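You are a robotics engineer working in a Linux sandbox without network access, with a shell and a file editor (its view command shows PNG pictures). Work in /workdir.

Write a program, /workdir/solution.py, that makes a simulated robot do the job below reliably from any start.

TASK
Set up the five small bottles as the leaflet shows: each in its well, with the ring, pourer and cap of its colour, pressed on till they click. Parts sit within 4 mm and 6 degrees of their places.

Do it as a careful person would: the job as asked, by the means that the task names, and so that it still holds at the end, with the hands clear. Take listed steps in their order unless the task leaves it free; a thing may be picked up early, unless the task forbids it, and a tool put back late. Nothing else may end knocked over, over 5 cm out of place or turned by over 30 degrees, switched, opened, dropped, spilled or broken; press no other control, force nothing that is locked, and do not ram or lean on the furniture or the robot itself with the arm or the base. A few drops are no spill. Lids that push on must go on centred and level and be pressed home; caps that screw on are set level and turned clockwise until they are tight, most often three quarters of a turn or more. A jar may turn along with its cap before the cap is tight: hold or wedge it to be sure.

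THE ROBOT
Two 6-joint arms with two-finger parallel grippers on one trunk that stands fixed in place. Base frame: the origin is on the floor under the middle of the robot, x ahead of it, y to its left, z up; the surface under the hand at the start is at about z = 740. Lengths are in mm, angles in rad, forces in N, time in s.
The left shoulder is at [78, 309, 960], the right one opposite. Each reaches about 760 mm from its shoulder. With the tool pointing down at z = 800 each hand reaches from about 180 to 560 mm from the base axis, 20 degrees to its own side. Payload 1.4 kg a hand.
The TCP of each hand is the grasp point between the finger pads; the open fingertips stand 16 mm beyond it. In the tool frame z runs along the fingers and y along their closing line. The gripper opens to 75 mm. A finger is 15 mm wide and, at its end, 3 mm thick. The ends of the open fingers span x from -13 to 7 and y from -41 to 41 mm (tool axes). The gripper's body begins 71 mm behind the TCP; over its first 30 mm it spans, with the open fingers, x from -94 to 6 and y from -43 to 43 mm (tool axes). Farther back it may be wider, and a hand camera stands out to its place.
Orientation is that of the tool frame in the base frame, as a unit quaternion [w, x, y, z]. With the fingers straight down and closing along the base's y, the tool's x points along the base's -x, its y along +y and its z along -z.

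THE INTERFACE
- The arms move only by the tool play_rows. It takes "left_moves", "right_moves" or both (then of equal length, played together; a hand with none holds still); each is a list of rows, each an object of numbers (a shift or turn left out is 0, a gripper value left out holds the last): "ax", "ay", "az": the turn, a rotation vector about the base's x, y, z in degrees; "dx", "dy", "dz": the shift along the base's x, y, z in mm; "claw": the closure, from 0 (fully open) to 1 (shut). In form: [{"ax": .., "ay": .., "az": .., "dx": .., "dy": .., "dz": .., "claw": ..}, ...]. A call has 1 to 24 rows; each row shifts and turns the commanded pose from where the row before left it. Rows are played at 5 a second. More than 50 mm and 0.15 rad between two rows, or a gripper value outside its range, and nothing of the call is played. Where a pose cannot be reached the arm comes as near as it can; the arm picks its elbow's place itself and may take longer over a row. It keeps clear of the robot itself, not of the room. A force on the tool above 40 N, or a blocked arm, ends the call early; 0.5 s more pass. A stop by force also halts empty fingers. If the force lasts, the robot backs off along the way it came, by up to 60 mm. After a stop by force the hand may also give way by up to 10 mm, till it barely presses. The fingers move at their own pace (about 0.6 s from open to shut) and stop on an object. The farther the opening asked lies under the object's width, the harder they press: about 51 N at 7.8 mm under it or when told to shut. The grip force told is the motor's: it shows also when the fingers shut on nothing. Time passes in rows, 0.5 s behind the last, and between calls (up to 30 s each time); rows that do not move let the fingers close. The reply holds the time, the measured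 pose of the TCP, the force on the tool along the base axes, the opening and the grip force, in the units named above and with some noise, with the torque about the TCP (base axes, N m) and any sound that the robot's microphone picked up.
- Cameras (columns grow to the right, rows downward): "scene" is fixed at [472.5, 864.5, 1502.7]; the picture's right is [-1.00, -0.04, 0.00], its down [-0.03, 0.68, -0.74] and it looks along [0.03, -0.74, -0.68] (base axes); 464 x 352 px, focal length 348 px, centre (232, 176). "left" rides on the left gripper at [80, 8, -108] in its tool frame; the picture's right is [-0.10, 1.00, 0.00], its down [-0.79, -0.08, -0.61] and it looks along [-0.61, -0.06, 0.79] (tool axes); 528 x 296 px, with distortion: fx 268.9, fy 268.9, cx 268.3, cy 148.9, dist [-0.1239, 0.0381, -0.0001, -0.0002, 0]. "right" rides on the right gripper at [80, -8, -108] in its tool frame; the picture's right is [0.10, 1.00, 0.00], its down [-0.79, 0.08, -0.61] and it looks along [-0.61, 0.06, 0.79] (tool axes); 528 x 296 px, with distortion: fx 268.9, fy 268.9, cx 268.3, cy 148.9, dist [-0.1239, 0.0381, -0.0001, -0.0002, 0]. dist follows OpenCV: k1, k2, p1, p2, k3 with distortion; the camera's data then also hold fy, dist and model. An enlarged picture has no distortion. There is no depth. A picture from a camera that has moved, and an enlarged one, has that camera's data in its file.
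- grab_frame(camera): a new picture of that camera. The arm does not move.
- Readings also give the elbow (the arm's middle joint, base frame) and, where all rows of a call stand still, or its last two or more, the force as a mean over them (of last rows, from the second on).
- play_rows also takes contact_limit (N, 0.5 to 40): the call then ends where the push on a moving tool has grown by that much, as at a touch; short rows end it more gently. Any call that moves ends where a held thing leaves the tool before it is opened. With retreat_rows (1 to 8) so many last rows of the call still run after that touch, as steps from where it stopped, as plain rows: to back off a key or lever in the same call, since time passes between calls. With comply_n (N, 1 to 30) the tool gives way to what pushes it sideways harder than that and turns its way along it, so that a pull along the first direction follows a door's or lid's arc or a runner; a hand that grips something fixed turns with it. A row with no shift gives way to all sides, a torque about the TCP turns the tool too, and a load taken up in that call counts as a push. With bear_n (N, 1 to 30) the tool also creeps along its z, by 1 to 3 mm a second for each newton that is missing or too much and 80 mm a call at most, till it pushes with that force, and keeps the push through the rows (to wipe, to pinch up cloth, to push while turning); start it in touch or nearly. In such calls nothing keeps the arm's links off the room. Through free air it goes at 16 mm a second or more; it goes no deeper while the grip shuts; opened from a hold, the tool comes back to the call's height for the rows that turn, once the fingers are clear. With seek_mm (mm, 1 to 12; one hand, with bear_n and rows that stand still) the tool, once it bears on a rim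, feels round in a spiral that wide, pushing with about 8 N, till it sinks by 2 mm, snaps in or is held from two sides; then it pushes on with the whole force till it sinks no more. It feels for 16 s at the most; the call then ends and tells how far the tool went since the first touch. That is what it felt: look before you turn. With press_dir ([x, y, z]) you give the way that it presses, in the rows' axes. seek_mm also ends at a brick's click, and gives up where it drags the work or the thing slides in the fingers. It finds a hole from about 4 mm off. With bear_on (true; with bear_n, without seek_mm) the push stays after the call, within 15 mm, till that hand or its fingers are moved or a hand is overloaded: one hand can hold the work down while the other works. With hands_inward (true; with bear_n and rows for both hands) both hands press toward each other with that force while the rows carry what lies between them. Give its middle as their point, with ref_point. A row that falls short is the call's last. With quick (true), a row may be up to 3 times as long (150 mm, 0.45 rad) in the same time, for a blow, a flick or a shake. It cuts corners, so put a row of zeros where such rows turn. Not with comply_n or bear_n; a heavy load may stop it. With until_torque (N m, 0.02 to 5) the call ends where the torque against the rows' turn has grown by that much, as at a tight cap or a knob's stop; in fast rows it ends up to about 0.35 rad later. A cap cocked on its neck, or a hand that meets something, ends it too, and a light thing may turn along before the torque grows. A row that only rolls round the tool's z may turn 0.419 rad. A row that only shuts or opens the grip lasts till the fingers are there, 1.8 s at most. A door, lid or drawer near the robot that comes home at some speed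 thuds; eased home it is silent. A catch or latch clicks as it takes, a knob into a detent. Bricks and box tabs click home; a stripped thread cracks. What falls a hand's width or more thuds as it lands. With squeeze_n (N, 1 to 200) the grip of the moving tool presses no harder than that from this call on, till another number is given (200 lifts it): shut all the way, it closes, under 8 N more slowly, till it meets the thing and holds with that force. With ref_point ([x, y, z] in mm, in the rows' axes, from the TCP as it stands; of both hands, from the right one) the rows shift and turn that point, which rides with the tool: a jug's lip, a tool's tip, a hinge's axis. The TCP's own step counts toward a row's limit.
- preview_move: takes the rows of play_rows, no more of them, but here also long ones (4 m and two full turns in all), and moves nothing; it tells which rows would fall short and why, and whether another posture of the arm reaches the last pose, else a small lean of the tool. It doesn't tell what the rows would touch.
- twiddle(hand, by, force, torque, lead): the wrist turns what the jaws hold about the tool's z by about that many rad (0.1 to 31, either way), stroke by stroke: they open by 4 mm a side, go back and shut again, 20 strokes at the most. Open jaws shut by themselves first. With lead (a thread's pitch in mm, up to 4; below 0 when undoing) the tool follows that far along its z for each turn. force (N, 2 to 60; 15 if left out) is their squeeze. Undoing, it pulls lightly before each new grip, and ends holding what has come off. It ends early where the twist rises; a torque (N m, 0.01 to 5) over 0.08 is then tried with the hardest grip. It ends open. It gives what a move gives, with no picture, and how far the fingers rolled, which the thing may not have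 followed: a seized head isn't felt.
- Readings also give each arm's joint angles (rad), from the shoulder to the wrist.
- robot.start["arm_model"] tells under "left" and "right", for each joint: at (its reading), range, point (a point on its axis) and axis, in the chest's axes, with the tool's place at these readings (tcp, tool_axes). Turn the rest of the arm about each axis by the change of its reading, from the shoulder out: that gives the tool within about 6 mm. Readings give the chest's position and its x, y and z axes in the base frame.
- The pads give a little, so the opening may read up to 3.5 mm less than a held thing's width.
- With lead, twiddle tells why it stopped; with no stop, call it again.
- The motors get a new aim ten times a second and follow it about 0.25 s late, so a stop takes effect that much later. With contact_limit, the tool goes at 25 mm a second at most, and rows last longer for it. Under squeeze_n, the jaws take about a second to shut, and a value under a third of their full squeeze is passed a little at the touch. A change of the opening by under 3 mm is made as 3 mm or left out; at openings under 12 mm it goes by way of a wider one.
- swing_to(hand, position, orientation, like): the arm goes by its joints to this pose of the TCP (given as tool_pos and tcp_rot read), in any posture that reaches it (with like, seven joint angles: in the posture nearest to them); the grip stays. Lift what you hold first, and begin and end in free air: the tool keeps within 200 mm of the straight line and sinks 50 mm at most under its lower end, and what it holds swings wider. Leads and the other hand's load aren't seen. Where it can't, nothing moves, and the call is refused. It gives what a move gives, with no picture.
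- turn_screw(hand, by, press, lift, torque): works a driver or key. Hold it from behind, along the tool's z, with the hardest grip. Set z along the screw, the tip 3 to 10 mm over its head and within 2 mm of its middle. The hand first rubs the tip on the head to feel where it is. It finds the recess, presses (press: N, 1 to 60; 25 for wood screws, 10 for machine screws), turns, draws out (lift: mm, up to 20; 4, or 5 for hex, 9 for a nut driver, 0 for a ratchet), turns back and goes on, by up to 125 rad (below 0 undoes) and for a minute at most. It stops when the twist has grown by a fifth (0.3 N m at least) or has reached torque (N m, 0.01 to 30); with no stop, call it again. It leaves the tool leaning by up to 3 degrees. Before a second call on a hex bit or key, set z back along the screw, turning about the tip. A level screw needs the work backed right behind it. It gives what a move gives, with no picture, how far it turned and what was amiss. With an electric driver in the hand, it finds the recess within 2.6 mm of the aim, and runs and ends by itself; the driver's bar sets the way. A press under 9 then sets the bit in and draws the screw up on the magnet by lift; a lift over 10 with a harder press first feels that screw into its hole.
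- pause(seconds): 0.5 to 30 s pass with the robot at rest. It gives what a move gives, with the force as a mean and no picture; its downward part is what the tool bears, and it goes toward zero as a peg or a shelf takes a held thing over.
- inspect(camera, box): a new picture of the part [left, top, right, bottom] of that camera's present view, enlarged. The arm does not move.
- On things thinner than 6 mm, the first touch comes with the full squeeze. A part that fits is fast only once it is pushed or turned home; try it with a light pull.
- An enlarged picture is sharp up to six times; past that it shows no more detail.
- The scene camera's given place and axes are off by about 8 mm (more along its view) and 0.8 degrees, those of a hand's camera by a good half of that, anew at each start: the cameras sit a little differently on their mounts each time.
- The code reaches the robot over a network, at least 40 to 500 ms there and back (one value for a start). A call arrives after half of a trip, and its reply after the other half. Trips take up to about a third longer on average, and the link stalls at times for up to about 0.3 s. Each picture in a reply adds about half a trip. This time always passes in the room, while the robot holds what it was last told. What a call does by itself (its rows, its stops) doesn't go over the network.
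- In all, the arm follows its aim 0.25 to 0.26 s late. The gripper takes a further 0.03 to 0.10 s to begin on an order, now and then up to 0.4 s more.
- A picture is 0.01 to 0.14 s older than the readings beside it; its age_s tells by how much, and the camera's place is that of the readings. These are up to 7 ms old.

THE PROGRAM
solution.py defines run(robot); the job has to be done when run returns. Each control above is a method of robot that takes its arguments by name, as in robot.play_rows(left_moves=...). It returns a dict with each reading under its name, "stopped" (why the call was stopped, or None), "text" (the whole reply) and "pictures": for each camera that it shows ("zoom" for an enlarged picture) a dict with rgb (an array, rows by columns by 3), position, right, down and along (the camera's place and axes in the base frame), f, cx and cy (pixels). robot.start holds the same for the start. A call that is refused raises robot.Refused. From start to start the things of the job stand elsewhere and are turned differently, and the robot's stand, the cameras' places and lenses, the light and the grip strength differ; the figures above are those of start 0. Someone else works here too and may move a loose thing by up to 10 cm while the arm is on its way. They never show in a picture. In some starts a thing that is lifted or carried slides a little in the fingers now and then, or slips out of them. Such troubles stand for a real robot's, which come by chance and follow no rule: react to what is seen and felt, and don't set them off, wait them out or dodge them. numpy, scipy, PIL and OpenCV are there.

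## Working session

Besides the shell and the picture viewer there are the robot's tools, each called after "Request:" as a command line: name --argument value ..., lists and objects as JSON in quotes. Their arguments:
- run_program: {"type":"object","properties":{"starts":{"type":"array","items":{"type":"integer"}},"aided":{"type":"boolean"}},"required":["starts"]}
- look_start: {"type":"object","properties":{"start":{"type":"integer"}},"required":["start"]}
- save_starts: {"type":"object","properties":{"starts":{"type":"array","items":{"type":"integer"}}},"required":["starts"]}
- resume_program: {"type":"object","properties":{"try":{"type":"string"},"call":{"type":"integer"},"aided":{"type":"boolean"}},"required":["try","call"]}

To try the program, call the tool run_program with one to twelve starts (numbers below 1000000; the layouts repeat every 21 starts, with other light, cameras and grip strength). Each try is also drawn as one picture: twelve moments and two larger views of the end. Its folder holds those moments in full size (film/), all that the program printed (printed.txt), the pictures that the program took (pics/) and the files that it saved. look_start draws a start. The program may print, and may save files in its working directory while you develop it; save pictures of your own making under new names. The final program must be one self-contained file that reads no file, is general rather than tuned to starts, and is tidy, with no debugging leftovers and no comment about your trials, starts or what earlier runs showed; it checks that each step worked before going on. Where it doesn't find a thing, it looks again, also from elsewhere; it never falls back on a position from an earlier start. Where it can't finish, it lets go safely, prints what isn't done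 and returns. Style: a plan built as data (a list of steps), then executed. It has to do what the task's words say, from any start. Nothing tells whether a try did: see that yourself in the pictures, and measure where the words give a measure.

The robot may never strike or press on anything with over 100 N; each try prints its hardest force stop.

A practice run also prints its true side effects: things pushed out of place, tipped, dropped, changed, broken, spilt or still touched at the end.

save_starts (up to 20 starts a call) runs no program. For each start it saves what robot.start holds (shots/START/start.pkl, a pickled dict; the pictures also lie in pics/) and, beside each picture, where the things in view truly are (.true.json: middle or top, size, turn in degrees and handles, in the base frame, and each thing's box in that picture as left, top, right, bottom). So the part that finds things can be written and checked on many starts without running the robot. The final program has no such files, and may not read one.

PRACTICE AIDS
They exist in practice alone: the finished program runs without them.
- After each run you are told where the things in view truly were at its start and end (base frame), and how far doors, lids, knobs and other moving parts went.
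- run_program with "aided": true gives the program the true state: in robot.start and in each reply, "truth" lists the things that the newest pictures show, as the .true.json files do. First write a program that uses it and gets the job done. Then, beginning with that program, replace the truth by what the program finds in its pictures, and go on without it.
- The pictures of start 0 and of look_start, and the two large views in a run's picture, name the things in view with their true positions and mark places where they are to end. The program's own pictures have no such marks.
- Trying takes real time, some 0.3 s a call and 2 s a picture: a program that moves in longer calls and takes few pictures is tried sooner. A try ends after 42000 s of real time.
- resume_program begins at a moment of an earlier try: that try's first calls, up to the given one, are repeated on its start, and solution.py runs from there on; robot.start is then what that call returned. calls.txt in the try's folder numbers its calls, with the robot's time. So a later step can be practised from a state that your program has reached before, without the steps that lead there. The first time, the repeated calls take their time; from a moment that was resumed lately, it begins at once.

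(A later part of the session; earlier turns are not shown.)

```bash
cd /workdir && sed -n 1,330p src/e_planning.py
```

```text
# ---------------------------------------------------------------- room to move


def finger_balls():
    balls = []
    for z, count in ((14.3, 3), (9, 3), (2, 3), (-7, 3), (-18, 4), (-31, 4), (-46, 5), (-63, 6)):
        radius, heel = np.interp(z, (-71, 16), (8, 1.7)), np.interp(z, (-71, 0, 16), (-94, -13, -2))
        balls += [(x, radius, z, radius) for x in np.linspace(heel + radius, 7 - radius, count)]
    return np.array(balls)


# The hand as balls (x, y, z, radius) in the tool's frame.
FINGER = finger_balls()
PALM = np.array([(x, y, -86, 15) for x in (-79, -56, -32, -9) for y in (-28, 0, 28)]
                + [(x, y, -76, 5) for x in (-89, -44, 1) for y in (-38, 38)]
                + [(-44, 0, -125, 34), (-44, 0, -166, 38), (25, 0, -115, 14), (55, 0, -120, 14)])
MARGIN = 22.0


def hand_balls(arm, gap):
    finger = FINGER + (0, gap / 2, 0, 0)
    return np.vstack([finger, finger * (1, -1, 1, 1), PALM, (92, 9 * arm.side, -124, 22)])


def part_balls(fit):
    across = triad(fit.axis, (0.31, 0.53, 0.79))
    circle = np.outer(np.cos(FAN[::9]), across[:, 1]) + np.outer(np.sin(FAN[::9]), across[:, 2])
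    points = np.vstack([fit.origin + height * fit.axis + (radius - 1) * circle for low, high, radius in SHAPES[fit.kind].solid
                        for height in np.linspace(low + 1, high - 1, 2 + int((high - low) / 25))])
    return np.c_[points, np.ones(len(points))]


def climb(q, top):
    """Postures that raise the wrist straight up to a height above the shoulder, drawing in where it must."""
    out, high = wrist_place(q)
    limit, steps = max(500, np.hypot(out, high) - 0.1), [q]
    for height in np.linspace(high, top, 2 + int((top - high) / 40))[1:]:
        shoulder, elbow = shoulder_and_elbow(min(out, np.sqrt(limit ** 2 - height ** 2)), height)
        pitch = np.clip(q[1:4].sum() - shoulder - elbow, JOINT_MIN[3], max(JOINT_MAX[3] - 0.04, q[3]))
        steps.append(np.r_[q[0], shoulder, elbow, pitch, q[4:]])
    return steps


class Space:
    """The furniture as boxes and the parts as cylinders."""

    def __init__(self, scene, things):
        self.boxes = [(inverse(frame), np.array(low, float), np.array(high, float)) for frame, low, high in (
            (scene.rack, (-190, -67, -26), (190, 37, 0)), (scene.rack, (-210, -30, -26), (210, 0, -20)),
            (scene.block, (-120, -24, -28), (120, 24, 0)), (np.eye(4), (-80, -440, 805), (174, 440, 880)),
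            (scene.leaflet @ pose(rot_x(-25 * DEG), 0), (-220, -5, -50), (220, 150, 305)))]
        columns = [(arm_foot(side), UP, -40, 90, 50) for side in SIDES.values()]
        solids = columns + [(fit.origin, fit.axis, *solid) for fit in things for solid in SHAPES[fit.kind].solid]
        origins, self.axes, low, high, self.radii = map(np.array, zip(*solids))
        self.centres, self.halves = origins + self.axes * (low + high)[:, None] / 2, (high - low) / 2

    def distance(self, points):
        """From each point to the nearest thing but the table, as far as it matters."""
        reach = (self.halves + self.radii + 80)[:, None]
        near = np.all((self.centres > points.min(0) - reach) & (self.centres < points.max(0) + reach), axis=1)
        offsets = points[:, None] - self.centres[near]
        along = np.einsum('pck,ck->pc', offsets, self.axes[near])
        out = np.sqrt(np.maximum(np.einsum('pck,pck->pc', offsets, offsets) - along ** 2, 0)) - self.radii[near]
        along = np.abs(along) - self.halves[near]
        result = (np.hypot(np.maximum(out, 0), np.maximum(along, 0)) + np.minimum(np.maximum(out, along), 0)).min(1, initial=200)
        for frame, low, high in self.boxes:
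            local = apply(frame, points)
            beyond = np.maximum(low - local, local - high)
            result = np.minimum(result, np.linalg.norm(np.maximum(beyond, 0), axis=1) + np.minimum(beyond.max(1), 0))
        return result

    def room(self, arm, postures, gap, held=None):
        """How far the arm, its hand and what that holds are from everything, at each posture."""
        balls = hand_balls(arm, gap) if held is None else np.vstack([hand_balls(arm, gap), part_balls(held)])
        radii = np.r_[balls[:, 3], 42, 38, 38, 38, 39, 34]
        allowance = np.where(radii < 2, 6.0, 0.0)       # Fingertips have to come close to the table.
        points = []
        for q in postures:
            _, (_, _, elbow, wrist, knuckle, _), axes = chain(arm.side, q + arm.build.numbers[Build.ZEROS])
            motor = knuckle + 65 * arm.side * axes[4]
            links = np.vstack([np.linspace(wrist, elbow, 5)[:4], motor, 0.6 * motor + 0.4 * wrist])
            points.append(np.vstack([apply(arm.tool_at(q), balls[:, :3]), apply(arm.build.base, links)]))
        points = np.array(points)
        distances = self.distance(points.reshape(-1, 3)).reshape(len(points), -1)
        return (np.minimum(distances, points[..., 2] - TABLE + allowance) - radii).min(1)

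    def route(self, arm, goal):
        """Postures that take the arm to a goal: directly, or else over the things, no higher than needed."""
        found, base = [], max(wrist_place(arm.q)[1], wrist_place(goal)[1])
        for top in [None] + [top for top in base + np.array([0, 25, 50, 80, 115, 155, 200, 250]) if top < 460]:
            corners = [arm.q, goal] if top is None else climb(arm.q, top) + climb(goal, top)[::-1]
            path = np.vstack([corners[0]] + [np.linspace(a, b, 2 + int(np.abs(b - a).max() / 0.035))[1:]
                                             for a, b in zip(corners, corners[1:])])
            steps = np.r_[0, np.linalg.norm(np.diff([chain(arm.side, q)[0][:3, 3] for q in path], axis=0), axis=1)]
            gone, room = np.cumsum(steps), self.room(arm, path, arm.gap, arm.held)
            wanted = np.minimum(MARGIN, np.minimum(room[0] + 0.25 * gone, room[-1] + 0.25 * (gone[-1] - gone))) - 1
            if room.min() > min(room[0], room[-1], 3) - 1:
                found.append((np.maximum(wanted - room, 0) ** 2 @ steps + 0.5 * gone[-1], len(found), path[1:]))
                if np.all(room >= wanted):
                    break
        if not found:
            raise Trouble(f'the {arm.name} arm has no free way')
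        return min(found)[2]


# ---------------------------------------------------------------- ways to hold a part

@dataclass(frozen=True)
class Grip:
    kind: str
    slant: float        # degrees from the part's axis to the hand; 0 is from above, under 0 is back to front
    height: float       # where on that axis the pads bear
    width: float
    cost: float = 0.0
    fits: bool = False  # whether the part can be put in its place like this
    depth: float = 7.0  # how far beyond the TCP the axis passes
    endwise: int = 0    # 1 or -1 if the pads bear on its ends instead

    @property
    def held(self):
        axis = np.array([0.0, self.endwise, 0] if self.endwise else [-np.sin(self.slant * DEG), 0, -np.cos(self.slant * DEG)])
        return Fit(self.kind, self.depth * UP - self.height * axis, axis)


def off_flange(slant):
    """How far from a pourer's flange the pads have to bear so that the fingers stay clear of it."""
    return 2.3 + 7 * abs(np.sin(slant * DEG)) + 10 * abs(np.cos(slant * DEG))


GRIPS = ([Grip('bottle', slant, 144, 24, abs(slant - 50) / 30, True, 4) for slant in (30, 40, 50, 60, 70, 80)]
         + [Grip('bottle', slant, 68, 50, 3, depth=2) for slant in (57, 90, 120, -90, -120)]
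         + [Grip('ring', slant, 12.5, 37.4, abs(slant - 35) / 40, slant >= 20) for slant in (-35, -20, 0, 10, 20, 30, 40, 48)]
         + [Grip('ring', slant, 12, 37.4, 3, True) for slant in (62, 80)]
         + [Grip('pourer', slant, 4 + off_flange(slant), 21.6, cost, slant < 100, depth) for slant, cost, depth in (
             (25, 1, 9), (40, 1, 8), (74, 0.4, 8), (81, 0, 7), (90, 0.4, 7), (98, 1, 8), (108, 0.5, 8), (128, 1.5, 10.5))]
         + [Grip('pourer', slant, -1.5 - off_flange(slant), 16.4, cost, depth=8) for slant, cost in (
             (-60, 1), (-80, 0.6), (-108, 0.5), (-130, 0.6), (135, 2), (152, 2.5))]
         + [Grip('pourer', slant, 25, 9.5, 3, depth=12) for slant in (108, 128)]
         + [Grip('cap', slant, 19, 16.8, cost, 0 < slant < 100, depth) for slant, cost, depth in (
             (25, 1, 7), (40, 1, 7), (62, 0.4, 10), (72, 0, 10), (82, 0.2, 10), (92, 0.8, 10), (112, 0.4, 11), (130, 1, 12),
             (137, 2, 13), (-45, 2, 13), (-55, 1, 12), (-72, 0.4, 11), (-92, 0.3, 10), (-116, 0.4, 10))]
         + [Grip('cap', 0, 15.5, 31, cost, False, depth, way) for cost, depth in ((0.8, 11), (2.5, 14)) for way in (1, -1)])


@dataclass(frozen=True)
class Seat:
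    """How a part goes into its place. Heights are those of its origin."""
    height: float       # when it is home
    mouth: float        # when it first meets the well or the bottle
    guide: str          # the part below, by which it is lined up
    stand_off: tuple    # how far back and how far down the hand has to be to see that guide
    lean: float = 0.0   # towards the arm, so that one edge goes in first
    offset: float = 0.0 # outwards, at the first touch
    width: float = 0.0  # where it is gripped to be pressed home, if it has to be
    clear: float = 0.0  # how high above its origin the fingertips then end


SEATS = {'bottle': Seat(WELL_FLOOR, RACK_TOP, None, (0, 0), -9 * DEG, -2.5),
         'ring': Seat(871.5, 899.5, 'bottle', (70, 0), 8 * DEG, -1.5),
         'pourer': Seat(899.5, 919.5, 'ring', (48, 18), width=21.6, clear=7),
         'cap': Seat(916.5, 940.5, 'pourer', (40, 14), width=16.8, clear=12)}
WEIGHTS = {'bottle': 3.5}
RELAY_COST, DRAG_COST = 4.0, 18.0
DODGES = {'ring': 2.5, 'cap': 4.5}      # how far off its middle a part may be taken to keep clear of something
APPROACH = 32.0


def tool_for(held, origin, axis, side):
    """The tool pose that puts a held part at this origin and axis, with the fingers closing along side."""
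    turn = triad(axis, side) @ triad(held.axis, (0, 1, 0)).T
    return pose(turn, origin - turn @ held.origin)


def strain(q):
    """How awkward a posture is: stretched, twisted, or near the end of a joint's range."""
    slack = np.minimum(q - JOINT_MIN, JOINT_MAX - q).min()
    return (max(norm(wrist_place(q)) - 480, 0) / 20) ** 2 + (q[4] - np.pi / 2) ** 2 + 0.15 * q[5] ** 2 + max(0.15 - slack, 0) * 8


def squeeze(room, wanted=8.0):
    return np.inf if room < -0.5 else (max(wanted - room, 0) / 4) ** 2


@dataclass
class Hold:
    """A hand at a part, for taking it or for leaving it."""
    cost: float
    arm: Arm = None
    tool: np.ndarray = None
    gap: float = None
    held: Fit = None            # the part in the tool's frame
    grip: Grip = None
    end: np.ndarray = None      # where the tool goes, and along which heading, if it drags the part
    course: int = None

    def __bool__(self):
        return bool(np.isfinite(self.cost))


def cheapest(holds):
    return min(holds, key=lambda hold: hold.cost, default=Hold(np.inf))


def tools_at(arm, held, fit, pivot, loose):
    """Yields (cost, tool) for the ways to hold a part as given. If loose, a lying part may
    also be met a little askew, about the pivot's height; closing the fingers puts it right."""
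    if abs(fit.axis[2]) > 0.75:
        azimuth = heading(fit.origin - arm_foot(arm.side))
        for turn in np.arange(-135, 136, 15) * DEG:
            yield 0.0, tool_for(held, fit.origin, fit.axis, level(azimuth + turn + np.pi / 2))
        return
    point = fit.origin + pivot * fit.axis
    if abs(held.axis[1]) > 0.7:
        for skew, tilt in itertools.product((0, 9, -9, 18, -18) if loose else (0,), (-20, 0, 15, 28, 38, 44, 49)):
            turn = tool_axes(heading(fit.axis) + skew * DEG - np.sign(held.axis[1]) * np.pi / 2, tilt * DEG)
            yield 2.5 * (skew / 18) ** 2, pose(turn, point - turn @ (held.origin + pivot * held.axis))
        return
    skews = (0, 18, -18, 34, -34) if loose and fit.kind != 'bottle' else (0,)
    depth = (held.origin + pivot * held.axis)[2]
    for skew, lean, sign in itertools.product(skews, (0, 10, -10) + (20, -20, 30, -30) * loose, (1, -1)):
        axis = rot_z(skew * DEG) @ fit.axis
        tool = tool_for(held, point - pivot * axis, axis, rot(axis * lean * DEG) @ np.cross(UP, axis) * sign)
        if tool[2, 2] < -0.5 and (not lean or depth + abs(lean) / 5 < 14.5):
            yield 2.5 * (skew / 18) ** 2 + abs(lean) / 6, backed(tool, abs(lean) / 5)


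def before(arm, tool):
    """From where a hand comes to a part: along its fingers or, if that stretches the arm, by the shoulder alone."""
    q = arm.solve(tool, 0.0)
    return arm.tool_at(arm.lowered(q, -APPROACH)) if q is not None and stretched(q) else backed(tool, APPROACH)


def best_hold(space, arm, held, fit, width, pivot, loose=False, near=None, limit=np.inf):
    """The best way for a hand to come to a part, or to leave it, with its fingers open."""
    best, dodge = Hold(np.inf), DODGES.get(fit.kind, 0) * loose
    options = [(cost + 0.8 * bool(shift), shift, tool) for cost, tool in tools_at(arm, held, fit, pivot, loose)
               for shift in sorted({0, dodge, -dodge}) if near is None or angle(tool[:3, 1], near[:3, 1]) < 1]
    for cost, shift, tool in sorted(options, key=lambda option: option[0]):
        if cost >= min(best.cost, limit):
            break
        tool = shifted(tool, shift * unit(np.cross(tool[:3, 1], UP)))
        q = arm.solve(tool)
        if q is None or cost + strain(q) >= min(best.cost, limit):
            continue
        postures = [q] + [arm.solve(between(tool, before(arm, tool), share), 0.01) for share in (0.4, 1)]
        sitting = replace(held, origin=apply(inverse(tool), fit.origin + pivot * fit.axis) - pivot * held.axis)
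        plays = [(44, 0)] * (stretched(q) and width < 30 and fit.kind == 'bottle') + [(18, 0), (11, 0.3), (6.5, 1)]
        for play, narrow in plays if all(p is not None for p in postures) else ():
            room = space.room(arm, postures, width + play).min()
            best = cheapest([best, Hold(cost + strain(q) + narrow + squeeze(room, 6), arm, tool, width + play, sitting)])
            if room > 6 or room < -1 - play / 3:
                break
    return best


def leaning(arm, tool, origin, lean):
    """A tool pose turned about a point so that what is upright leans towards the arm."""
    turn = rot(np.cross(level(heading(apply(tool, (-44, 0, -166.3)) - arm_foot(arm.side))), UP) * lean)
    return pose(turn, origin - turn @ origin) @ tool


class Planner:
    """Chooses hands, grips and resting places for one part, among the other things."""

    def __init__(self, scene, key, early=False):
        self.scene, self.key, self.seat = scene, key, SEATS[key[0]]
        self.space = scene.space(key)
        self.later = scene.outlook(key) if early else self.space
        self.place = scene.place(key)
        self.grips = [grip for grip in GRIPS if grip.kind == key[0]]
        self.seatings = {}

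    def hover(self, arm, tool, origin, height):
        """The tool's pose before the part goes in, from its pose with the part at home at origin."""
        outward = level(heading(origin - arm_foot(arm.side)))
        lift = self.seat.mouth - self.seat.height + height
        return shifted(leaning(arm, tool, origin, self.seat.lean), lift * UP + self.seat.offset * outward)

    def standing_off(self, hover, outward):
        back, down = self.seat.stand_off
        return shifted(hover, -back * outward - down * UP)

    def seating(self, arm, held, width):
        """The best way for a hand that holds the part like this to put it in its place."""
        origin, holds = self.place.origin, []
        azimuth = heading(origin - arm_foot(arm.side))
        for turn in np.array([0, 12, -12, 24, -24, 36, -36]) * DEG:
            tool = tool_for(held, origin, UP, level(azimuth + turn + np.pi / 2))
            hover = self.hover(arm, tool, origin, 12)
            postures = [arm.solve(frame, 0.04) for frame in (
                tool, backed(tool, APPROACH), hover, self.standing_off(hover, level(azimuth)))]
            if all(q is not None for q in postures):
                cost = max(map(strain, postures)) + 2 * turn ** 2
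                if cost < cheapest(holds).cost:
                    room = self.later.room(arm, postures, width + 14).min()
                    eye = apply(arm.tool_at(postures[3]), arm.camera_in_tool[:3, 3])
                    view = self.later.distance(np.linspace(eye, origin + 55 * unit(eye - origin), 8)).min()
                    cost += squeeze(room, 10) + max(18 - view, 0) / 8 * bool(self.seat.guide)
                    holds.append(Hold(cost, arm, tool, width + 14))
        return cheapest(holds)

    def grasp(self, arm, grip, fit, space=None, **options):
        hold = best_hold(space or self.space, arm, grip.held, fit, grip.width, grip.height, **options)
        return replace(hold, cost=hold.cost + grip.cost + self.scene.failures[self.key, arm, grip] ** 2, grip=grip)

    def direct(self, fit, space=None):
        """The best grasp from which the part can go straight to its place."""
        best = Hold(np.inf)
        for arm, grip in itertools.product(self.scene.arms, sorted(self.grips, key=lambda grip: grip.cost)):
            if grip.fits and grip.cost < best.cost:
                if (arm, grip) not in self.seatings:
                    self.seatings[arm, grip] = self.seating(arm, grip.held, grip.width).cost
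                extra = self.seatings[arm, grip]
                if extra + grip.cost < best.cost:
                    hold = self.grasp(arm, grip, fit, space, limit=best.cost - extra - grip.cost)
                    best = cheapest([best, replace(hold, cost=hold.cost + extra)])
        return best

    def grasps(self, fit, space=None):
        """All grasps of the part, best first."""
        holds = [self.grasp(arm, grip, fit, space, loose=True) for arm in self.scene.arms for grip in self.grips]
        return sorted(filter(None, holds), key=lambda hold: hold.cost)

    @cached_property
    def stages(self):
        """Free places on the table, each with the part resting there and what fitting it from there costs."""
        kind, (xs, ys, edge) = self.key[0], self.scene.table.T
        spots = np.c_[xs, ys, np.full(len(xs), TABLE + 10)]
        free = np.minimum(self.space.distance(spots), self.later.distance(spots))
        need = {'bottle': 25, 'ring': 19, 'pourer': 35, 'cap': 16}[kind]
```

```bash
cd /workdir && sed -n 331,480p src/e_planning.py
```

```text
        costs = (np.maximum(need + 35 - free, 0) / 16) ** 2 + (np.maximum(need + 65 - edge, 0) / 22) ** 2
        costs[(free < need + 8) | (edge < need + 20)] = np.inf
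        reach = np.array([np.linalg.norm(spots[:, :2] - arm_foot(arm.side)[:2], axis=1) for arm in self.scene.arms])
        handy, shared = ((reach - 380) / 110) ** 2, ((reach.max(0) - 400).clip(0) / 110) ** 2
        chosen = []
        for count, order in ((7, costs + handy.min(0) + shared), (10, costs + handy[0]), (13, costs + handy[1])):
            for index in np.argsort(order):
                if len(chosen) < count and np.isfinite(order[index]) and all(norm(spots[index] - spots[k]) > 55 for k in chosen):
                    chosen.append(index)
        stages, turns = [], np.array([0, 35, -35, 70, -70, 105, -105, 140, -140, 180]) * DEG
        for (lift, rise), index in itertools.product(SHAPES[kind].rests[:2 if kind == 'bottle' else 1], chosen):
            for turn in turns[:1 if rise == 90 else None] + heading(spots[index] - arm_foot(1)):
                fit = Fit(kind, spots[index], level(turn), rest=(TABLE + lift, rise * DEG)).rested(spots[index])
                cost = costs[index]
                if (kind, rise) == ('bottle', 0):
                    balls = part_balls(fit)[:, :3]
                    cost += 3 + squeeze(min(self.space.distance(balls).min(), min(map(self.scene.inland, balls[::8])) - 50), 15)
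                stages.append([cost, fit, None])
        return stages

    def staging(self, arm, held, width):
        """The best place for a hand to leave the part so that it can be fitted from there: (hold, resting part)."""
        best, resting = Hold(np.inf), None
        for stage in self.stages:
            cost, fit, onward = stage
            if cost >= best.cost:
                continue
            if fit.kind == 'pourer' and 0 < -held.axis[0] < -1.3 * held.axis[2]:
                lift, rise = SHAPES['pourer'].rests[1]
                fit = replace(fit, rest=(TABLE + lift, rise * DEG)).rested(fit.middle)
            hold = best_hold(self.space, arm, held, fit, width, SHAPES[fit.kind].middle, limit=best.cost - cost)
            if hold.cost + cost < best.cost:
                if onward is None:
                    onward = stage[2] = min(self.direct(stage[1], self.later).cost, 3 * RELAY_COST)
                if hold.cost + cost + onward < best.cost:
                    best, resting = replace(hold, cost=hold.cost + cost + onward), fit
        return best, resting

    def anyhow(self, arm, held, width):
        """Like staging(), for a part that is held too oddly to be laid down as it would rest."""
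        ways, balls = [(Hold(np.inf), None)], np.vstack([part_balls(held), hand_balls(arm, width)])
        for (cost, fit, _), tilt in itertools.product(self.stages[::3], range(-20, 61, 10)):
            turn = tool_axes(heading(fit.middle - arm_foot(arm.side)), tilt * DEG)
            height = TABLE + 1 - (balls[:, :3] @ turn[2] - balls[:, 3]).min()
            tool = pose(turn, np.r_[(fit.middle - turn @ held.middle)[:2], height])
            q = arm.solve(tool)
            if q is not None and arm.solve(backed(tool, APPROACH)) is not None:
                cost += 10 + apply(tool, held.middle)[2] - TABLE + squeeze(self.space.room(arm, [q], width + 18)[0], 6)
                ways.append((Hold(cost, arm, tool, width + 18), fit))
        return min(ways, key=lambda way: way[0].cost)

    def relay(self, fit, limit=np.inf):
        """The best grasp for moving the part to a better place first."""
        best = Hold(np.inf)
        for hold in self.grasps(fit)[:6]:
            if hold.cost < min(best.cost, limit):
                way = hold.arm, hold.grip.held, hold.grip.width
                onward = (self.staging(*way)[0] or self.anyhow(*way)[0]).cost
                best = cheapest([best, replace(hold, cost=hold.cost + onward)])
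        return best

    def dragging(self, fit, space=None):
        """The best way to draw a part to a better place with the fingertips, set into it or behind it."""
        space, best, options = space or self.space, Hold(np.inf), []
        tip, balls = np.array([2.5, 0, 16]), part_balls(fit)[:, :3]
        hollow = fit.kind == 'ring' and abs(fit.axis[2]) > 0.9
        gap = 8.0 * hollow      # Shutting the fingers afterwards frees them, should they wedge.
        if fit.kind == 'bottle' and abs(fit.axis[2]) > 0.9 or balls[:, 2].min() > TABLE + 4:
            return best
        for arm, course, length in itertools.product(self.scene.arms, range(0, 360, 20), (45, 80, 120)):
            way, foot = level(course * DEG), arm_foot(arm.side)
            goal = fit.middle + length * way
            track = [space.distance(balls + share * length * way).min() for share in (0.15, 0.3, 0.5, 0.75, 1)]
            cost = squeeze(min(track) + 2, 10) / 2 + max(25 - track[-1], 0) / 8 + (max(norm((goal - foot)[:2]) - 600, 0) / 45) ** 2 \
                + 2 * self.scene.failures[self.key, arm, course] + squeeze(self.scene.inland(goal) - 35, 20)
            behind = 0 if hollow else ((fit.middle - balls) @ way).max() + 5
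            options += [(cost + short / 3 + tilt / 30, arm, course, length * way, behind - short, tilt)
                        for short in (0, 5, 10) for tilt in (0, 15, 30, 38, 44, 49, 53, 57, 60, 63) if np.isfinite(cost)]
        for cost, arm, course, pull, behind, tilt in sorted(options, key=lambda option: option[0]):
            if cost >= best.cost:
                break
            point = np.r_[(fit.middle - behind * unit(pull))[:2], TABLE + 8]
            azimuth = heading(point - arm_foot(arm.side))
            for roll in np.array([90, -90] + [45, -45, 0] * (tilt < 45)) * DEG:
                turn = tool_axes(azimuth, tilt * DEG, roll)
                start = pose(turn, point - turn @ tip)
                for steeper in () if arm.solve(start, 0.025) is None else (36, 26, 14, 0):
                    turn = tool_axes(azimuth, max(tilt - steeper, 0) * DEG, roll)
                    end = pose(turn, point + pull - turn @ tip)
                    postures = [arm.solve(frame, 0.02) for frame in (start, before(arm, start), between(start, end, 0.5), end)]
                    if all(q is not None for q in postures):
                        extra = squeeze(space.room(arm, postures, gap).min(), 6) + max(tilt - steeper, 0) / 15
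                        best = cheapest([best, Hold(cost + extra, arm, start, gap, end=end, course=course)])
        return best

    def effort(self, fit, space):
        """What it costs to get the part away from where it lies."""
        cost = cheapest(self.grasps(fit, space)).cost
        return cost if np.isfinite(cost) else DRAG_COST + self.dragging(fit, space).cost

    def pressing(self, fit):
        """The best hold from above for pressing the part home, with the force that the wrist allows there."""
        holds = []
        for arm, slant, turn in itertools.product(self.scene.arms, range(14, 54, 2), np.array([0, 20, -20]) * DEG):
            sine, cosine = np.sin(slant * DEG), np.cos(slant * DEG)
            grip = Grip(fit.kind, slant, self.seat.clear + 6 * cosine + 7 * sine, self.seat.width, depth=10)
            azimuth = heading(fit.origin - arm_foot(arm.side)) + turn
            tool = tool_for(grip.held, fit.origin, UP, level(azimuth + np.pi / 2))
            postures = [arm.solve(frame, 0.04) for frame in (tool, shifted(tool, 5 * UP - APPROACH * level(azimuth)))]
            if all(q is not None for q in postures):
                lever = np.abs(jacobian(arm.side, postures[0], (0, 0, grip.depth))[2, 3:]).max()
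                cost = max(lever - 75, 0) / 15 + strain(postures[0]) + 0.7 * arm.parked \
                    + self.scene.failures[self.key, arm, 'press']
                if cost < cheapest(holds).cost:
                    room = self.space.room(arm, postures, grip.width + 16).min()
                    holds.append(Hold(cost + squeeze(room, 5), arm, tool, grip.width + 16, grip.held, grip))
        return cheapest(holds)

    def viewing(self, arm, fit, tool):
        """A posture near a tool pose from which the hand's camera has a free view of the part."""
        camera, found = arm.camera_in_tool[:3, 3], []
        azimuth = heading(fit.origin - arm_foot(arm.side))
        far = 260 if fit.kind == 'bottle' else 205
        rim, shares = rim_points(fit)[::5], np.r_[0.03, 0.06, np.linspace(0.1, 0.9, 13)]
        turns = [rot(np.cross(UP, level(azimuth)) * pitch * DEG) @ tool[:3, :3] for pitch in (0, 18, -18, 36)]
        turns += [tool_axes(azimuth + yaw * DEG, tilt * DEG) for yaw in (0, 30, -30) for tilt in (-20, 0, 20, 40, 60)]
        options = [(norm(rotvec(turn @ tool[:3, :3].T)) * 2 + extra / 60 + (ray != 22) * 0.3, turn, extra, ray * DEG)
                   for turn in turns for extra in (0, 50, 110) for ray in (22, 17)]
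        for cost, turn, extra, ray in sorted(options, key=lambda option: option[0]):
            if found and cost > min(found)[0]:
                break
            spot = camera * (1, 0, 1) + (far + extra) * np.array([-np.sin(ray), 0, np.cos(ray)])
            frame = pose(turn, fit.middle - turn @ spot)
            q = arm.solve(frame)
            room = -np.inf if q is None else min(self.space.room(arm, [q], FULL_GAP)[0],
                                                 Space(self.scene, [fit]).room(arm, [q], FULL_GAP)[0])
            if room > 8:
                eye = apply(frame, camera)
                sight = self.space.distance((rim + shares[:, None, None] * (eye - rim)).reshape(-1, 3)).reshape(len(shares), -1)
                hidden = np.mean(np.any(sight < 12 * shares[:, None], axis=0))
                flat = max(turn[2] @ unit(spot - camera) + 0.4, 0) if fit.origin[2] < 800 else 0
                again = sum(angle(eye - fit.middle, missed) < 0.35 for missed in self.scene.missed[self.key])
                cost += 7 * hidden + 2 * again + 3 * flat + squeeze(room, 20) / 3 + 0.3 * strain(q) + 3 * stretched(q)
                found.append((cost, len(found), q))
        if not found:
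            raise Trouble(f'the {arm.name} hand can get no view of it')
        return min(found)[2]
```

```bash
cd /workdir && cat src/f_skills.py
```

```text
# ---------------------------------------------------------------- handling the parts

# Where to try again, outwards and to the left, when a part has not gone in.
OFFSETS = ((0, 0), (0, 0), (2, 0), (-2, 0), (0, 2), (0, -2))
WRIST_TORQUE = 3300.0       # N mm


class Worker:
    def __init__(self, robot):
        self.robot = robot
        self.arms = [Arm(robot, name) for name in SIDES]
        self.scene = Scene(self.arms)
        self.carried = None     # (arm, key, grip)
        self.clicked = set()

    # ---- getting about

    def travel(self, arm, goal):
        """Brings an arm to a posture, with the other one parked."""
        if goal is None:
            raise Trouble(f'the {arm.name} arm does not reach there')
        for other in self.arms:
            if other is not arm and not other.parked:
                other.follow(self.scene.space().route(other, PARK), 45)
        arm.follow(self.scene.space().route(arm, goal), 45 if arm.held is None else 25)

    def lift(self, arm, height):
        arm.follow(climb(arm.q, wrist_place(arm.q)[1] + height)[1:], 15)

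    def face(self, planner, arm, fit, tool):
        self.travel(arm, planner.viewing(arm, fit, tool))
        arm.restart()
        arm.set_gap(FULL_GAP)

    # ---- finding

    def find(self, key):
        """Looks for a missing part from one place after another, beginning with those that show where it last was."""
        scene = self.scene
        if key in scene.things:
            return

        def distance(view):
            camera = view[0].tool_at(view[1]) @ view[0].camera_in_tool
            ray = scene.lost[key].middle - camera[:3, 3] if key in scene.lost else UP
            return angle(ray, rot(-0.3 * camera[:3, 0]) @ camera[:3, 2]) + norm(ray) / 500

        for change in np.array([(0, 0, 0, 0, 0, 0), (8, 14, -16, -8, 0, 0)]) * DEG if scene.failures[key, 'search'] < 5 else ():
            for arm, q in sorted(itertools.product(self.arms, SURVEY + change), key=distance):
                if scene.space().room(arm, [q], FULL_GAP)[0] > 12:
                    self.travel(arm, q)
                    arm.set_gap(FULL_GAP)
                    scene.add_missing(enlargements(Picture(arm), key[1:]))
                    if key in scene.things:
                        return
        scene.failures[key, 'search'] += 1
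        raise Blocked('it is nowhere to be seen')

    def look(self, planner, arm, tool):
        """Measures a loose part from close by, once it has come to rest."""
        scene, key = self.scene, planner.key
        self.face(planner, arm, scene.things[key], tool)
        for tolerance in (4, 0.8, 0.8, 0.8, 0.8, 0.8):
            fit, last = scene.measure(arm, key), scene.things[key]
            if fit is None:
                scene.lose(key)
                scene.add_missing(enlargements(Picture(arm), key[1:]))
                raise Moved('it is not where it was')
            scene.note(key, fit)
            if norm(fit.middle - last.middle) < tolerance:
                break
            self.robot.pause(seconds=0.7)
        scene.watch_bottles(arm)
        return fit

    def last_look(self, arm, key):
        """Makes sure that a part still lies before the fingers; where they hide it, that is doubted only once.

        Gives how far the hand has to aim beside it: along the closing line or, if stretched, in any direction."""
        scene, known = self.scene, self.scene.things[key]
        if not arm.lens.shows(arm.lens.pixels(arm.tool @ arm.camera_in_tool, known.middle), -20):
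            return np.zeros(3)
        scale = 3 if stretched(arm.q) else 1
        fit = refind(close_up(arm, [known], 1 + scale / 2), key[1], known, scale * np.array([3, 3, 2]), 0.05, 0.02,
                     7 * scale, scene.beside(key))
        if fit and fit.convincing and norm(fit.middle - known.middle) < 8 * scale:
            drift, across = (fit.middle - known.middle) * (fit.misfit < 0.3), arm.tool[:3, 1]
            return drift if stretched(arm.q) and norm(drift) > 3.5 else across * (across @ drift)
        if not scene.failures[key, 'hidden']:
            scene.failures[key, 'hidden'] = 1
            raise Moved('it is not before the fingers')
        return np.zeros(3)

    def check_held(self, picture=None, beside=(), slack=1.0):
        """Makes sure that the part is still in the fingers, and measures how it sits there."""
        arm, (_, colour), grip = self.carried
        if not self.holding():
            raise Trouble('it has slipped out of the fingers')
        guess = arm.held.moved(arm.tool)
        picture = picture or close_up(arm, [guess])
        fits = []
        for slide, loose in ((0, 1), (0, 4), (6, 1), (12, 2)):
            for turn in FAN[::12] if slide else FAN[:1]:
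                start = arm.held.moved(shifted(arm.tool, slide * arm.tool[:3, :3] @ (np.cos(turn), 0, np.sin(turn))))
                fit = refind(picture, colour, start, 2.5, 0.01, 0.05 * slack * loose, 6 + loose, beside,
                             across=arm.tool[:3, 1], pivot=grip.height)
                if fit and fit.convincing:
                    fits.append((fit.merit * (1 - 0.018 * norm(fit.middle - guess.middle)), len(fits), fit))
            if fits and max(fits)[2].misfit < 0.3 and max(fits)[0] > 0.75 * arm.held.merit:
                break
        if fits:
            arm.held = max(fits)[2].moved(inverse(arm.tool))

    def holding(self):
        arm, _, grip = self.carried
        return arm.gap > 0.55 * grip.width

    # ---- taking and leaving

    def approach(self, hold, key):
        """Brings a hand to just before a part and corrects the hold by a last look; gives the pose reached."""
        arm, start = hold.arm, before(hold.arm, hold.tool)
        arm.set_gap(hold.gap)
        self.travel(arm, arm.solve(start, 0.0))
        drift = self.last_look(arm, key)
        hold.tool, start = shifted(hold.tool, drift), shifted(start, drift)
        if norm(drift) > 3.5:
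            arm.line(start, 10)
        return start

    def reach(self, arm, tool, start):
        """Takes the open fingers to a part from a pose before it."""
        for goal, speed, tolerance in ((between(tool, start, 0.35), 12, 1.5), (tool, 6, 1.3)):
            arm.line(goal, speed)
            arm.settle(goal, tolerance)

    def pick(self, planner, planned, loose):
        arm, key, grip = planned.arm, planner.key, planned.grip
        fit = self.look(planner, arm, planned.tool)
        hold = planner.grasp(arm, grip, fit, self.scene.space(key), loose=loose, near=planned.tool)
        if hold.cost > planned.cost + 2:
            self.scene.failures[key, arm, grip] += 0.5
            raise Moved('it lies differently now')
        start = self.approach(hold, key)
        self.scene.failures[key, arm, grip] += 1
        self.reach(arm, hold.tool, start)
        arm.set_gap(0)
        if not (0.55 * grip.width < arm.gap < grip.width + 14 if loose else abs(arm.gap + 0.4 - grip.width) < 2.5):
            arm.set_gap(hold.gap)
            arm.line(start)
            raise Trouble('the fingers did not close on it as they should')
        arm.held = hold.held.moved(inverse(arm.tool) @ hold.tool)
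        if not grip.endwise:
            arm.held = Fit(key[0], arm.held.origin * (1, 0, 1), unit(arm.held.axis * (1, 0, 1)))
        self.carried = arm, key, grip
        del self.scene.things[key]
        if not loose:
            self.check_held(beside=self.scene.beside(key), slack=0.2 if abs(fit.axis[2]) > 0.9 else 0.6)
        arm.weight = WEIGHTS.get(key[0], 0.0)
        self.lift(arm, 32)
        if not self.holding():
            raise Trouble('it has slipped out of the fingers')

    def release(self, gap, resting):
        arm, key, _ = self.carried
        arm.set_gap(gap)
        arm.held, arm.weight, self.carried = None, 0.0, None
        self.scene.note(key, resting)
        arm.line(backed(arm.tool, APPROACH))

    def put_down(self, planner):
        """Leaves the carried part on the table where it can best be taken from."""
        arm, _, grip = self.carried
        neat = planner.staging(arm, arm.held, grip.width)
        hold, resting = neat if neat[0] else planner.anyhow(arm, arm.held, grip.width)
        if not hold:
            raise Trouble('there is no room to put it down')
        self.travel(arm, arm.solve(shifted(hold.tool, 25 * UP), 0.0))
        if neat[0] and not grip.endwise:
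            arm.rest()
            self.check_held()
            hold.tool = tool_for(arm.held, resting.origin, resting.axis, hold.tool[:3, 1])
        arm.line(shifted(hold.tool, 7 * UP), 8)
        arm.line(hold.tool, 4)
        arm.weight = 0.0
        arm.line(shifted(hold.tool, -2 * UP), 4, planar=True)
        self.release(hold.gap, resting)

    def drag(self, planner):
        """Draws a part that no hand can take to a better place, bearing lightly on it or on the table."""
        key = planner.key
        hold = planner.dragging(self.scene.things[key])
        if hold:
            fit = self.look(planner, hold.arm, hold.tool)
            hold = planner.dragging(fit)
        if not hold:
            raise Blocked('no hand can take it')
        arm, pull = hold.arm, (apply(hold.end, (0, 0, 16)) - apply(hold.tool, (0, 0, 16))) * (1, 1, 0)
        start = self.approach(hold, key)
        self.scene.failures[key, arm, hold.course] += 1
        near = between(hold.tool, start, 0.45)
        arm.line(near, 12)
        arm.settle(near, 1.5)
        arm.line(hold.tool, 6)
        path = [arm.solve(between(hold.tool, hold.end, share), 0.0) for share in np.linspace(0, 1, 7)]
        arm.follow([arm.lowered(q, 16 if stretched(q) else 9) for q in path if q is not None], 5)
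        self.scene.note(key, fit.moved(pose(np.eye(3), 0.9 * pull)))
        arm.line(shifted(arm.tool, 2 * UP), 5)
        arm.set_gap(0)
        arm.line(before(arm, arm.tool), 10)
        self.lift(arm, 20)

    # ---- fitting

    def sight(self, planner, origin):
        """Measures the carried part and its guide in one picture; gives where the part has to go."""
        arm, (_, colour), _ = self.carried
        held, below = arm.held.moved(arm.tool), (planner.seat.guide, colour)
        if planner.seat.guide is None:
            self.check_held()
            return origin
        step = (planner.seat.height - SEATS[below[0]].height) * UP
        guess = Fit(below[0], origin - step, UP)
        picture = close_up(arm, [held, guess], 1.2)
        fit = refind(picture, colour, guess, (3, 3, 1), 0.008, 0.008, 6, self.scene.beside(below) + [held])
        guide = fit if fit and fit.convincing else guess
        self.check_held(picture, self.scene.beside(below) + [guide])
        return guide.middle - SHAPES[guide.kind].middle * UP + step

    def line_up(self, planner, origin, offset):
        """Brings the carried part to just above its place; gives that place as it is seen from here."""
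        arm, seat = self.carried[0], planner.seat
        outward, across = arm.outward, np.cross(UP, arm.outward)

        def above():
            aim = origin + offset[0] * outward + offset[1] * across
            touch = arm.solve(planner.hover(arm, tool_for(arm.held, aim, UP, arm.tool[:3, 1]), aim, 0), 0.0)
            if touch is None:
                raise Trouble('it is held too awkwardly')
            return arm.tool_at(arm.lowered(touch, -8 - 25 * abs(np.sin(seat.lean))))

        for _ in range(3):
            arm.rest()
            origin = self.sight(planner, origin)
            back = planner.standing_off(above(), outward)
            if abs((apply(back, arm.held.origin) - apply(arm.tool, arm.held.origin)) @ across) < 4:
                break
            arm.line(back, 10)
        if seat.stand_off[1]:
            arm.line(shifted(back, seat.stand_off[1] * UP), 12, planar=True)
        arm.line(above(), 12, planar=True)
        entry = arm.held.origin + min(SHAPES[arm.held.kind].solid)[0] * arm.held.axis
        arm.align(above(), entry, 0.8)
        if seat.guide and not seat.lean:
            origin = self.sight(planner, origin)
            arm.align(above(), entry, 0.8)
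        return origin + offset[0] * outward

    def lower_in(self, planner, origin):
        """Lowers the carried part into its place and lets it bear there; False if it stays high."""
        arm, seat = self.carried[0], planner.seat
        home = tool_for(arm.held, origin, UP, arm.tool[:3, 1])

        def height():
            return apply(arm.tool, arm.held.origin)[2] - origin[2] + seat.height

        arm.follow([arm.lowered(arm.q, height() - seat.mouth + 10)], 4)
        if seat.lean:
            arm.line(shifted(planner.hover(arm, home, origin, -14), -1.3 * seat.offset * arm.outward), 4, planar=True)
            if height() > seat.mouth - 7:
                return False
            arm.line(shifted(home, 6 * UP), 8, planar=True)
        weight, arm.weight = arm.weight, 0.0
        arm.line(shifted(home, -3 * UP), 5, planar=True)
        if height() < seat.mouth - 7 and not weight:
            for force in (4, 8):
                arm.push(arm.q, -force * UP, arm.held.origin)
            arm.push(arm.q, 0 * UP)
        if height() < seat.height + 7:
            return True
        arm.weight = weight
        return False

    def put_in(self, planner):
        arm, key, grip = self.carried
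        origin, seat = planner.place.origin, planner.seat
        hold = planner.seating(arm, arm.held, grip.width)
        if not hold:
            raise Trouble('it cannot be put in as it is held')
        start = planner.standing_off(planner.hover(arm, hold.tool, origin, 12), level(heading(origin - arm_foot(arm.side))))
        self.travel(arm, arm.solve(start, 0.0))
        arm.sounds = ''
        for offset in OFFSETS:
            if self.lower_in(planner, self.line_up(planner, origin, offset)):
                break
            print(f'{named(key)} did not go in; lining it up again')
            self.lift(arm, seat.mouth + 14 - apply(arm.tool, arm.held.origin)[2])
            arm.line(shifted(start, seat.stand_off[1] * UP), 15)
            arm.line(start, 15)
        else:
            raise Trouble('it does not go in')
        if 'snap' in arm.sounds:
            self.clicked.add(key)
        self.scene.fitted.add(key)
        self.release(hold.gap, replace(planner.place, origin=np.r_[apply(arm.tool, arm.held.origin)[:2], seat.height]))
        return hold

    def inspect(self, planner, arm, tool):
        """Makes sure that a part stands upright in its place, and gives it as seen."""
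        scene, key = self.scene, planner.key
        guess = scene.things[key]
        for turn in (0, 20, -20, 40, -40):
            self.face(planner, arm, guess, pose(rot_z(turn * DEG) @ tool[:3, :3], tool[:3, 3]))
            fit = refind(close_up(arm, [guess]), key[1], guess, (3, 3, 2), 0.03, 0.03, 7, scene.beside(key))
            if fit and fit.convincing and angle(fit.axis, UP) < 6 * DEG and norm(fit.origin - planner.place.origin) < 7:
                scene.things[key] = Fit(key[0], np.r_[fit.middle[:2], guess.origin[2]], UP)
                return fit
        scene.lose(key)
        self.clicked.discard(key)
        raise Trouble('it is not in its place')

    def press(self, planner):
        """Takes a part that sits on its bottle from above and presses until it clicks."""
        key, scene = planner.key, self.scene
        hold = planner.pressing(scene.things[key])
        if not hold:
            raise Trouble('no hand can get above it')
        arm = hold.arm
        scene.failures[key, arm, 'press'] += 1
        seen = self.inspect(planner, arm, hold.tool)
        tool = shifted(hold.tool, np.r_[seen.middle[:2], planner.seat.height + 2] - apply(hold.tool, hold.grip.held.origin))
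        start = shifted(tool, 3 * UP - APPROACH * level(heading(tool[:3, 2])))
        arm.set_gap(hold.gap)
        self.travel(arm, arm.solve(start, 0.0))
        self.reach(arm, tool, start)
        arm.sounds = ''
        arm.set_gap(0)
        try:
            if abs(arm.gap + 0.4 - hold.grip.width) > 2.5:
                raise Trouble('the fingers did not close on it as they should')
            point, way = (0, 0, hold.grip.depth), 0.03 * arm.outward - UP
            most = min(WRIST_TORQUE / np.abs(way @ jacobian(arm.side, arm.q, point)[:3, 3:]).max(), 35)
            for force in np.linspace(8, most, 8):
                arm.push(arm.q, force * way, point)
                if 'snap' in arm.sounds:
                    self.clicked.add(key)
                    break
        finally:
            arm.push(arm.q, 0 * UP)
            arm.set_gap(hold.gap)
            arm.line(start)
        if key not in self.clicked:
            raise Trouble('it did not click')

    # ---- whole steps

    def shift(self, planner, relay):
        """Brings a part to a better place: with the given grasp or, if that is much worse, by dragging it."""
        if relay.cost > DRAG_COST and (not relay or relay.cost > DRAG_COST + planner.dragging(self.scene.things[planner.key]).cost):
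            self.drag(planner)
            return False
        self.pick(planner, relay, True)
        self.put_down(planner)
        return True

    def fetch(self, key, relays):
        """Takes a part, and gives the planner if it is held for fitting; None if it was only moved."""
        scene = self.scene
        self.find(key)
        planner, fit = Planner(scene, key), scene.things[key]
        direct, price = planner.direct(fit), RELAY_COST * (1 + relays)
        relay = planner.relay(fit, direct.cost - price) if direct.cost > price else Hold(np.inf)
        if direct.cost < min(relay.cost, DRAG_COST) + price:
            self.pick(planner, direct, False)
            return planner
        self.shift(planner, relay)

    def clear_place(self, key):
        """Takes out whatever loose part has got into a bottle's well."""
        scene = self.scene
        for other, fit in list(scene.things.items()) if key[0] == 'bottle' else ():
            if other != key and other not in scene.fitted and norm((fit.middle - scene.well(key[1]))[:2]) < 36:
                self.move_aside(other)

    def fit(self, key):
        """Puts one part in its place and, if it clicks there, presses it home."""
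        relays = 0
        while key not in self.scene.fitted:
            self.clear_place(key)
            planner = self.fetch(key, relays)
            relays += 1
            if planner:
                hold = self.put_in(planner)
                if key in self.clicked or not planner.seat.width:
                    self.inspect(planner, hold.arm, hold.tool)
            elif relays > 3:
                raise Trouble('it comes to lie no better')
        if SEATS[key[0]].width and key not in self.clicked:
            self.press(Planner(self.scene, key))

    def finished(self, key):
        return key in self.scene.fitted and (key in self.clicked or not SEATS[key[0]].width)

    def withdraw(self):
        self.travel(self.arms[0], PARK)

    def make_way(self, key):
        """Moves a part that lies in a well, or where the bottles will shut the hands out."""
        self.find(key)
        planner, fit = Planner(self.scene, key, early=True), self.scene.things[key]
        in_well = planner.later.distance(fit.middle[None])[0] < 12 and fit.origin[2] > TABLE + 20
        if in_well or planner.effort(fit, planner.later) > planner.effort(fit, Space(self.scene, [])) + 3:
            self.move_aside(key)

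    def move_aside(self, key):
        for _ in range(3):
            self.find(key)
            planner = Planner(self.scene, key, early=True)
            if self.shift(planner, planner.relay(self.scene.things[key])):
                return

    def check(self, key):
        """Looks once more at a finished part, and fits it again if it has come off."""
        self.fit(key)
        arm = min(self.arms, key=lambda arm: norm(self.scene.place(key).origin - arm_foot(arm.side)) + 150 * arm.parked)
        azimuth = heading(self.scene.place(key).origin - arm_foot(arm.side))
        self.inspect(Planner(self.scene, key), arm, pose(tool_axes(azimuth, 35 * DEG), 0))

    def free(self):
        """Lifts an arm that was hindered out of whatever it touches."""
        for arm in self.arms:
            if arm.hindered:
                with suppress(Trouble):
                    if arm.held is None:
                        arm.set_gap(arm.gap + 10)
                    self.lift(arm, 45)
                arm.restart()

    def let_go(self):
        """After a trouble: leaves what is still held on the table, and frees the hand."""
        for _ in range(3):
            with suppress(Trouble):
                if self.carried and not self.holding():
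                    self.carried[0].weight = 0.0
                self.free()
                if self.carried and self.holding():
                    arm, key, _ = self.carried
                    arm.weight = WEIGHTS.get(key[0], 0.0)
                    self.lift(arm, 35)
                    self.put_down(Planner(self.scene, key))
                break
        if self.carried:
            arm, key, _ = self.carried
            self.scene.lose(key, Fit(key[0], np.r_[arm.tool[:2, 3], TABLE], UP))
            arm.held, arm.weight, self.carried = None, 0.0, None
            with suppress(Trouble):
                arm.set_gap(arm.gap + 20)
```

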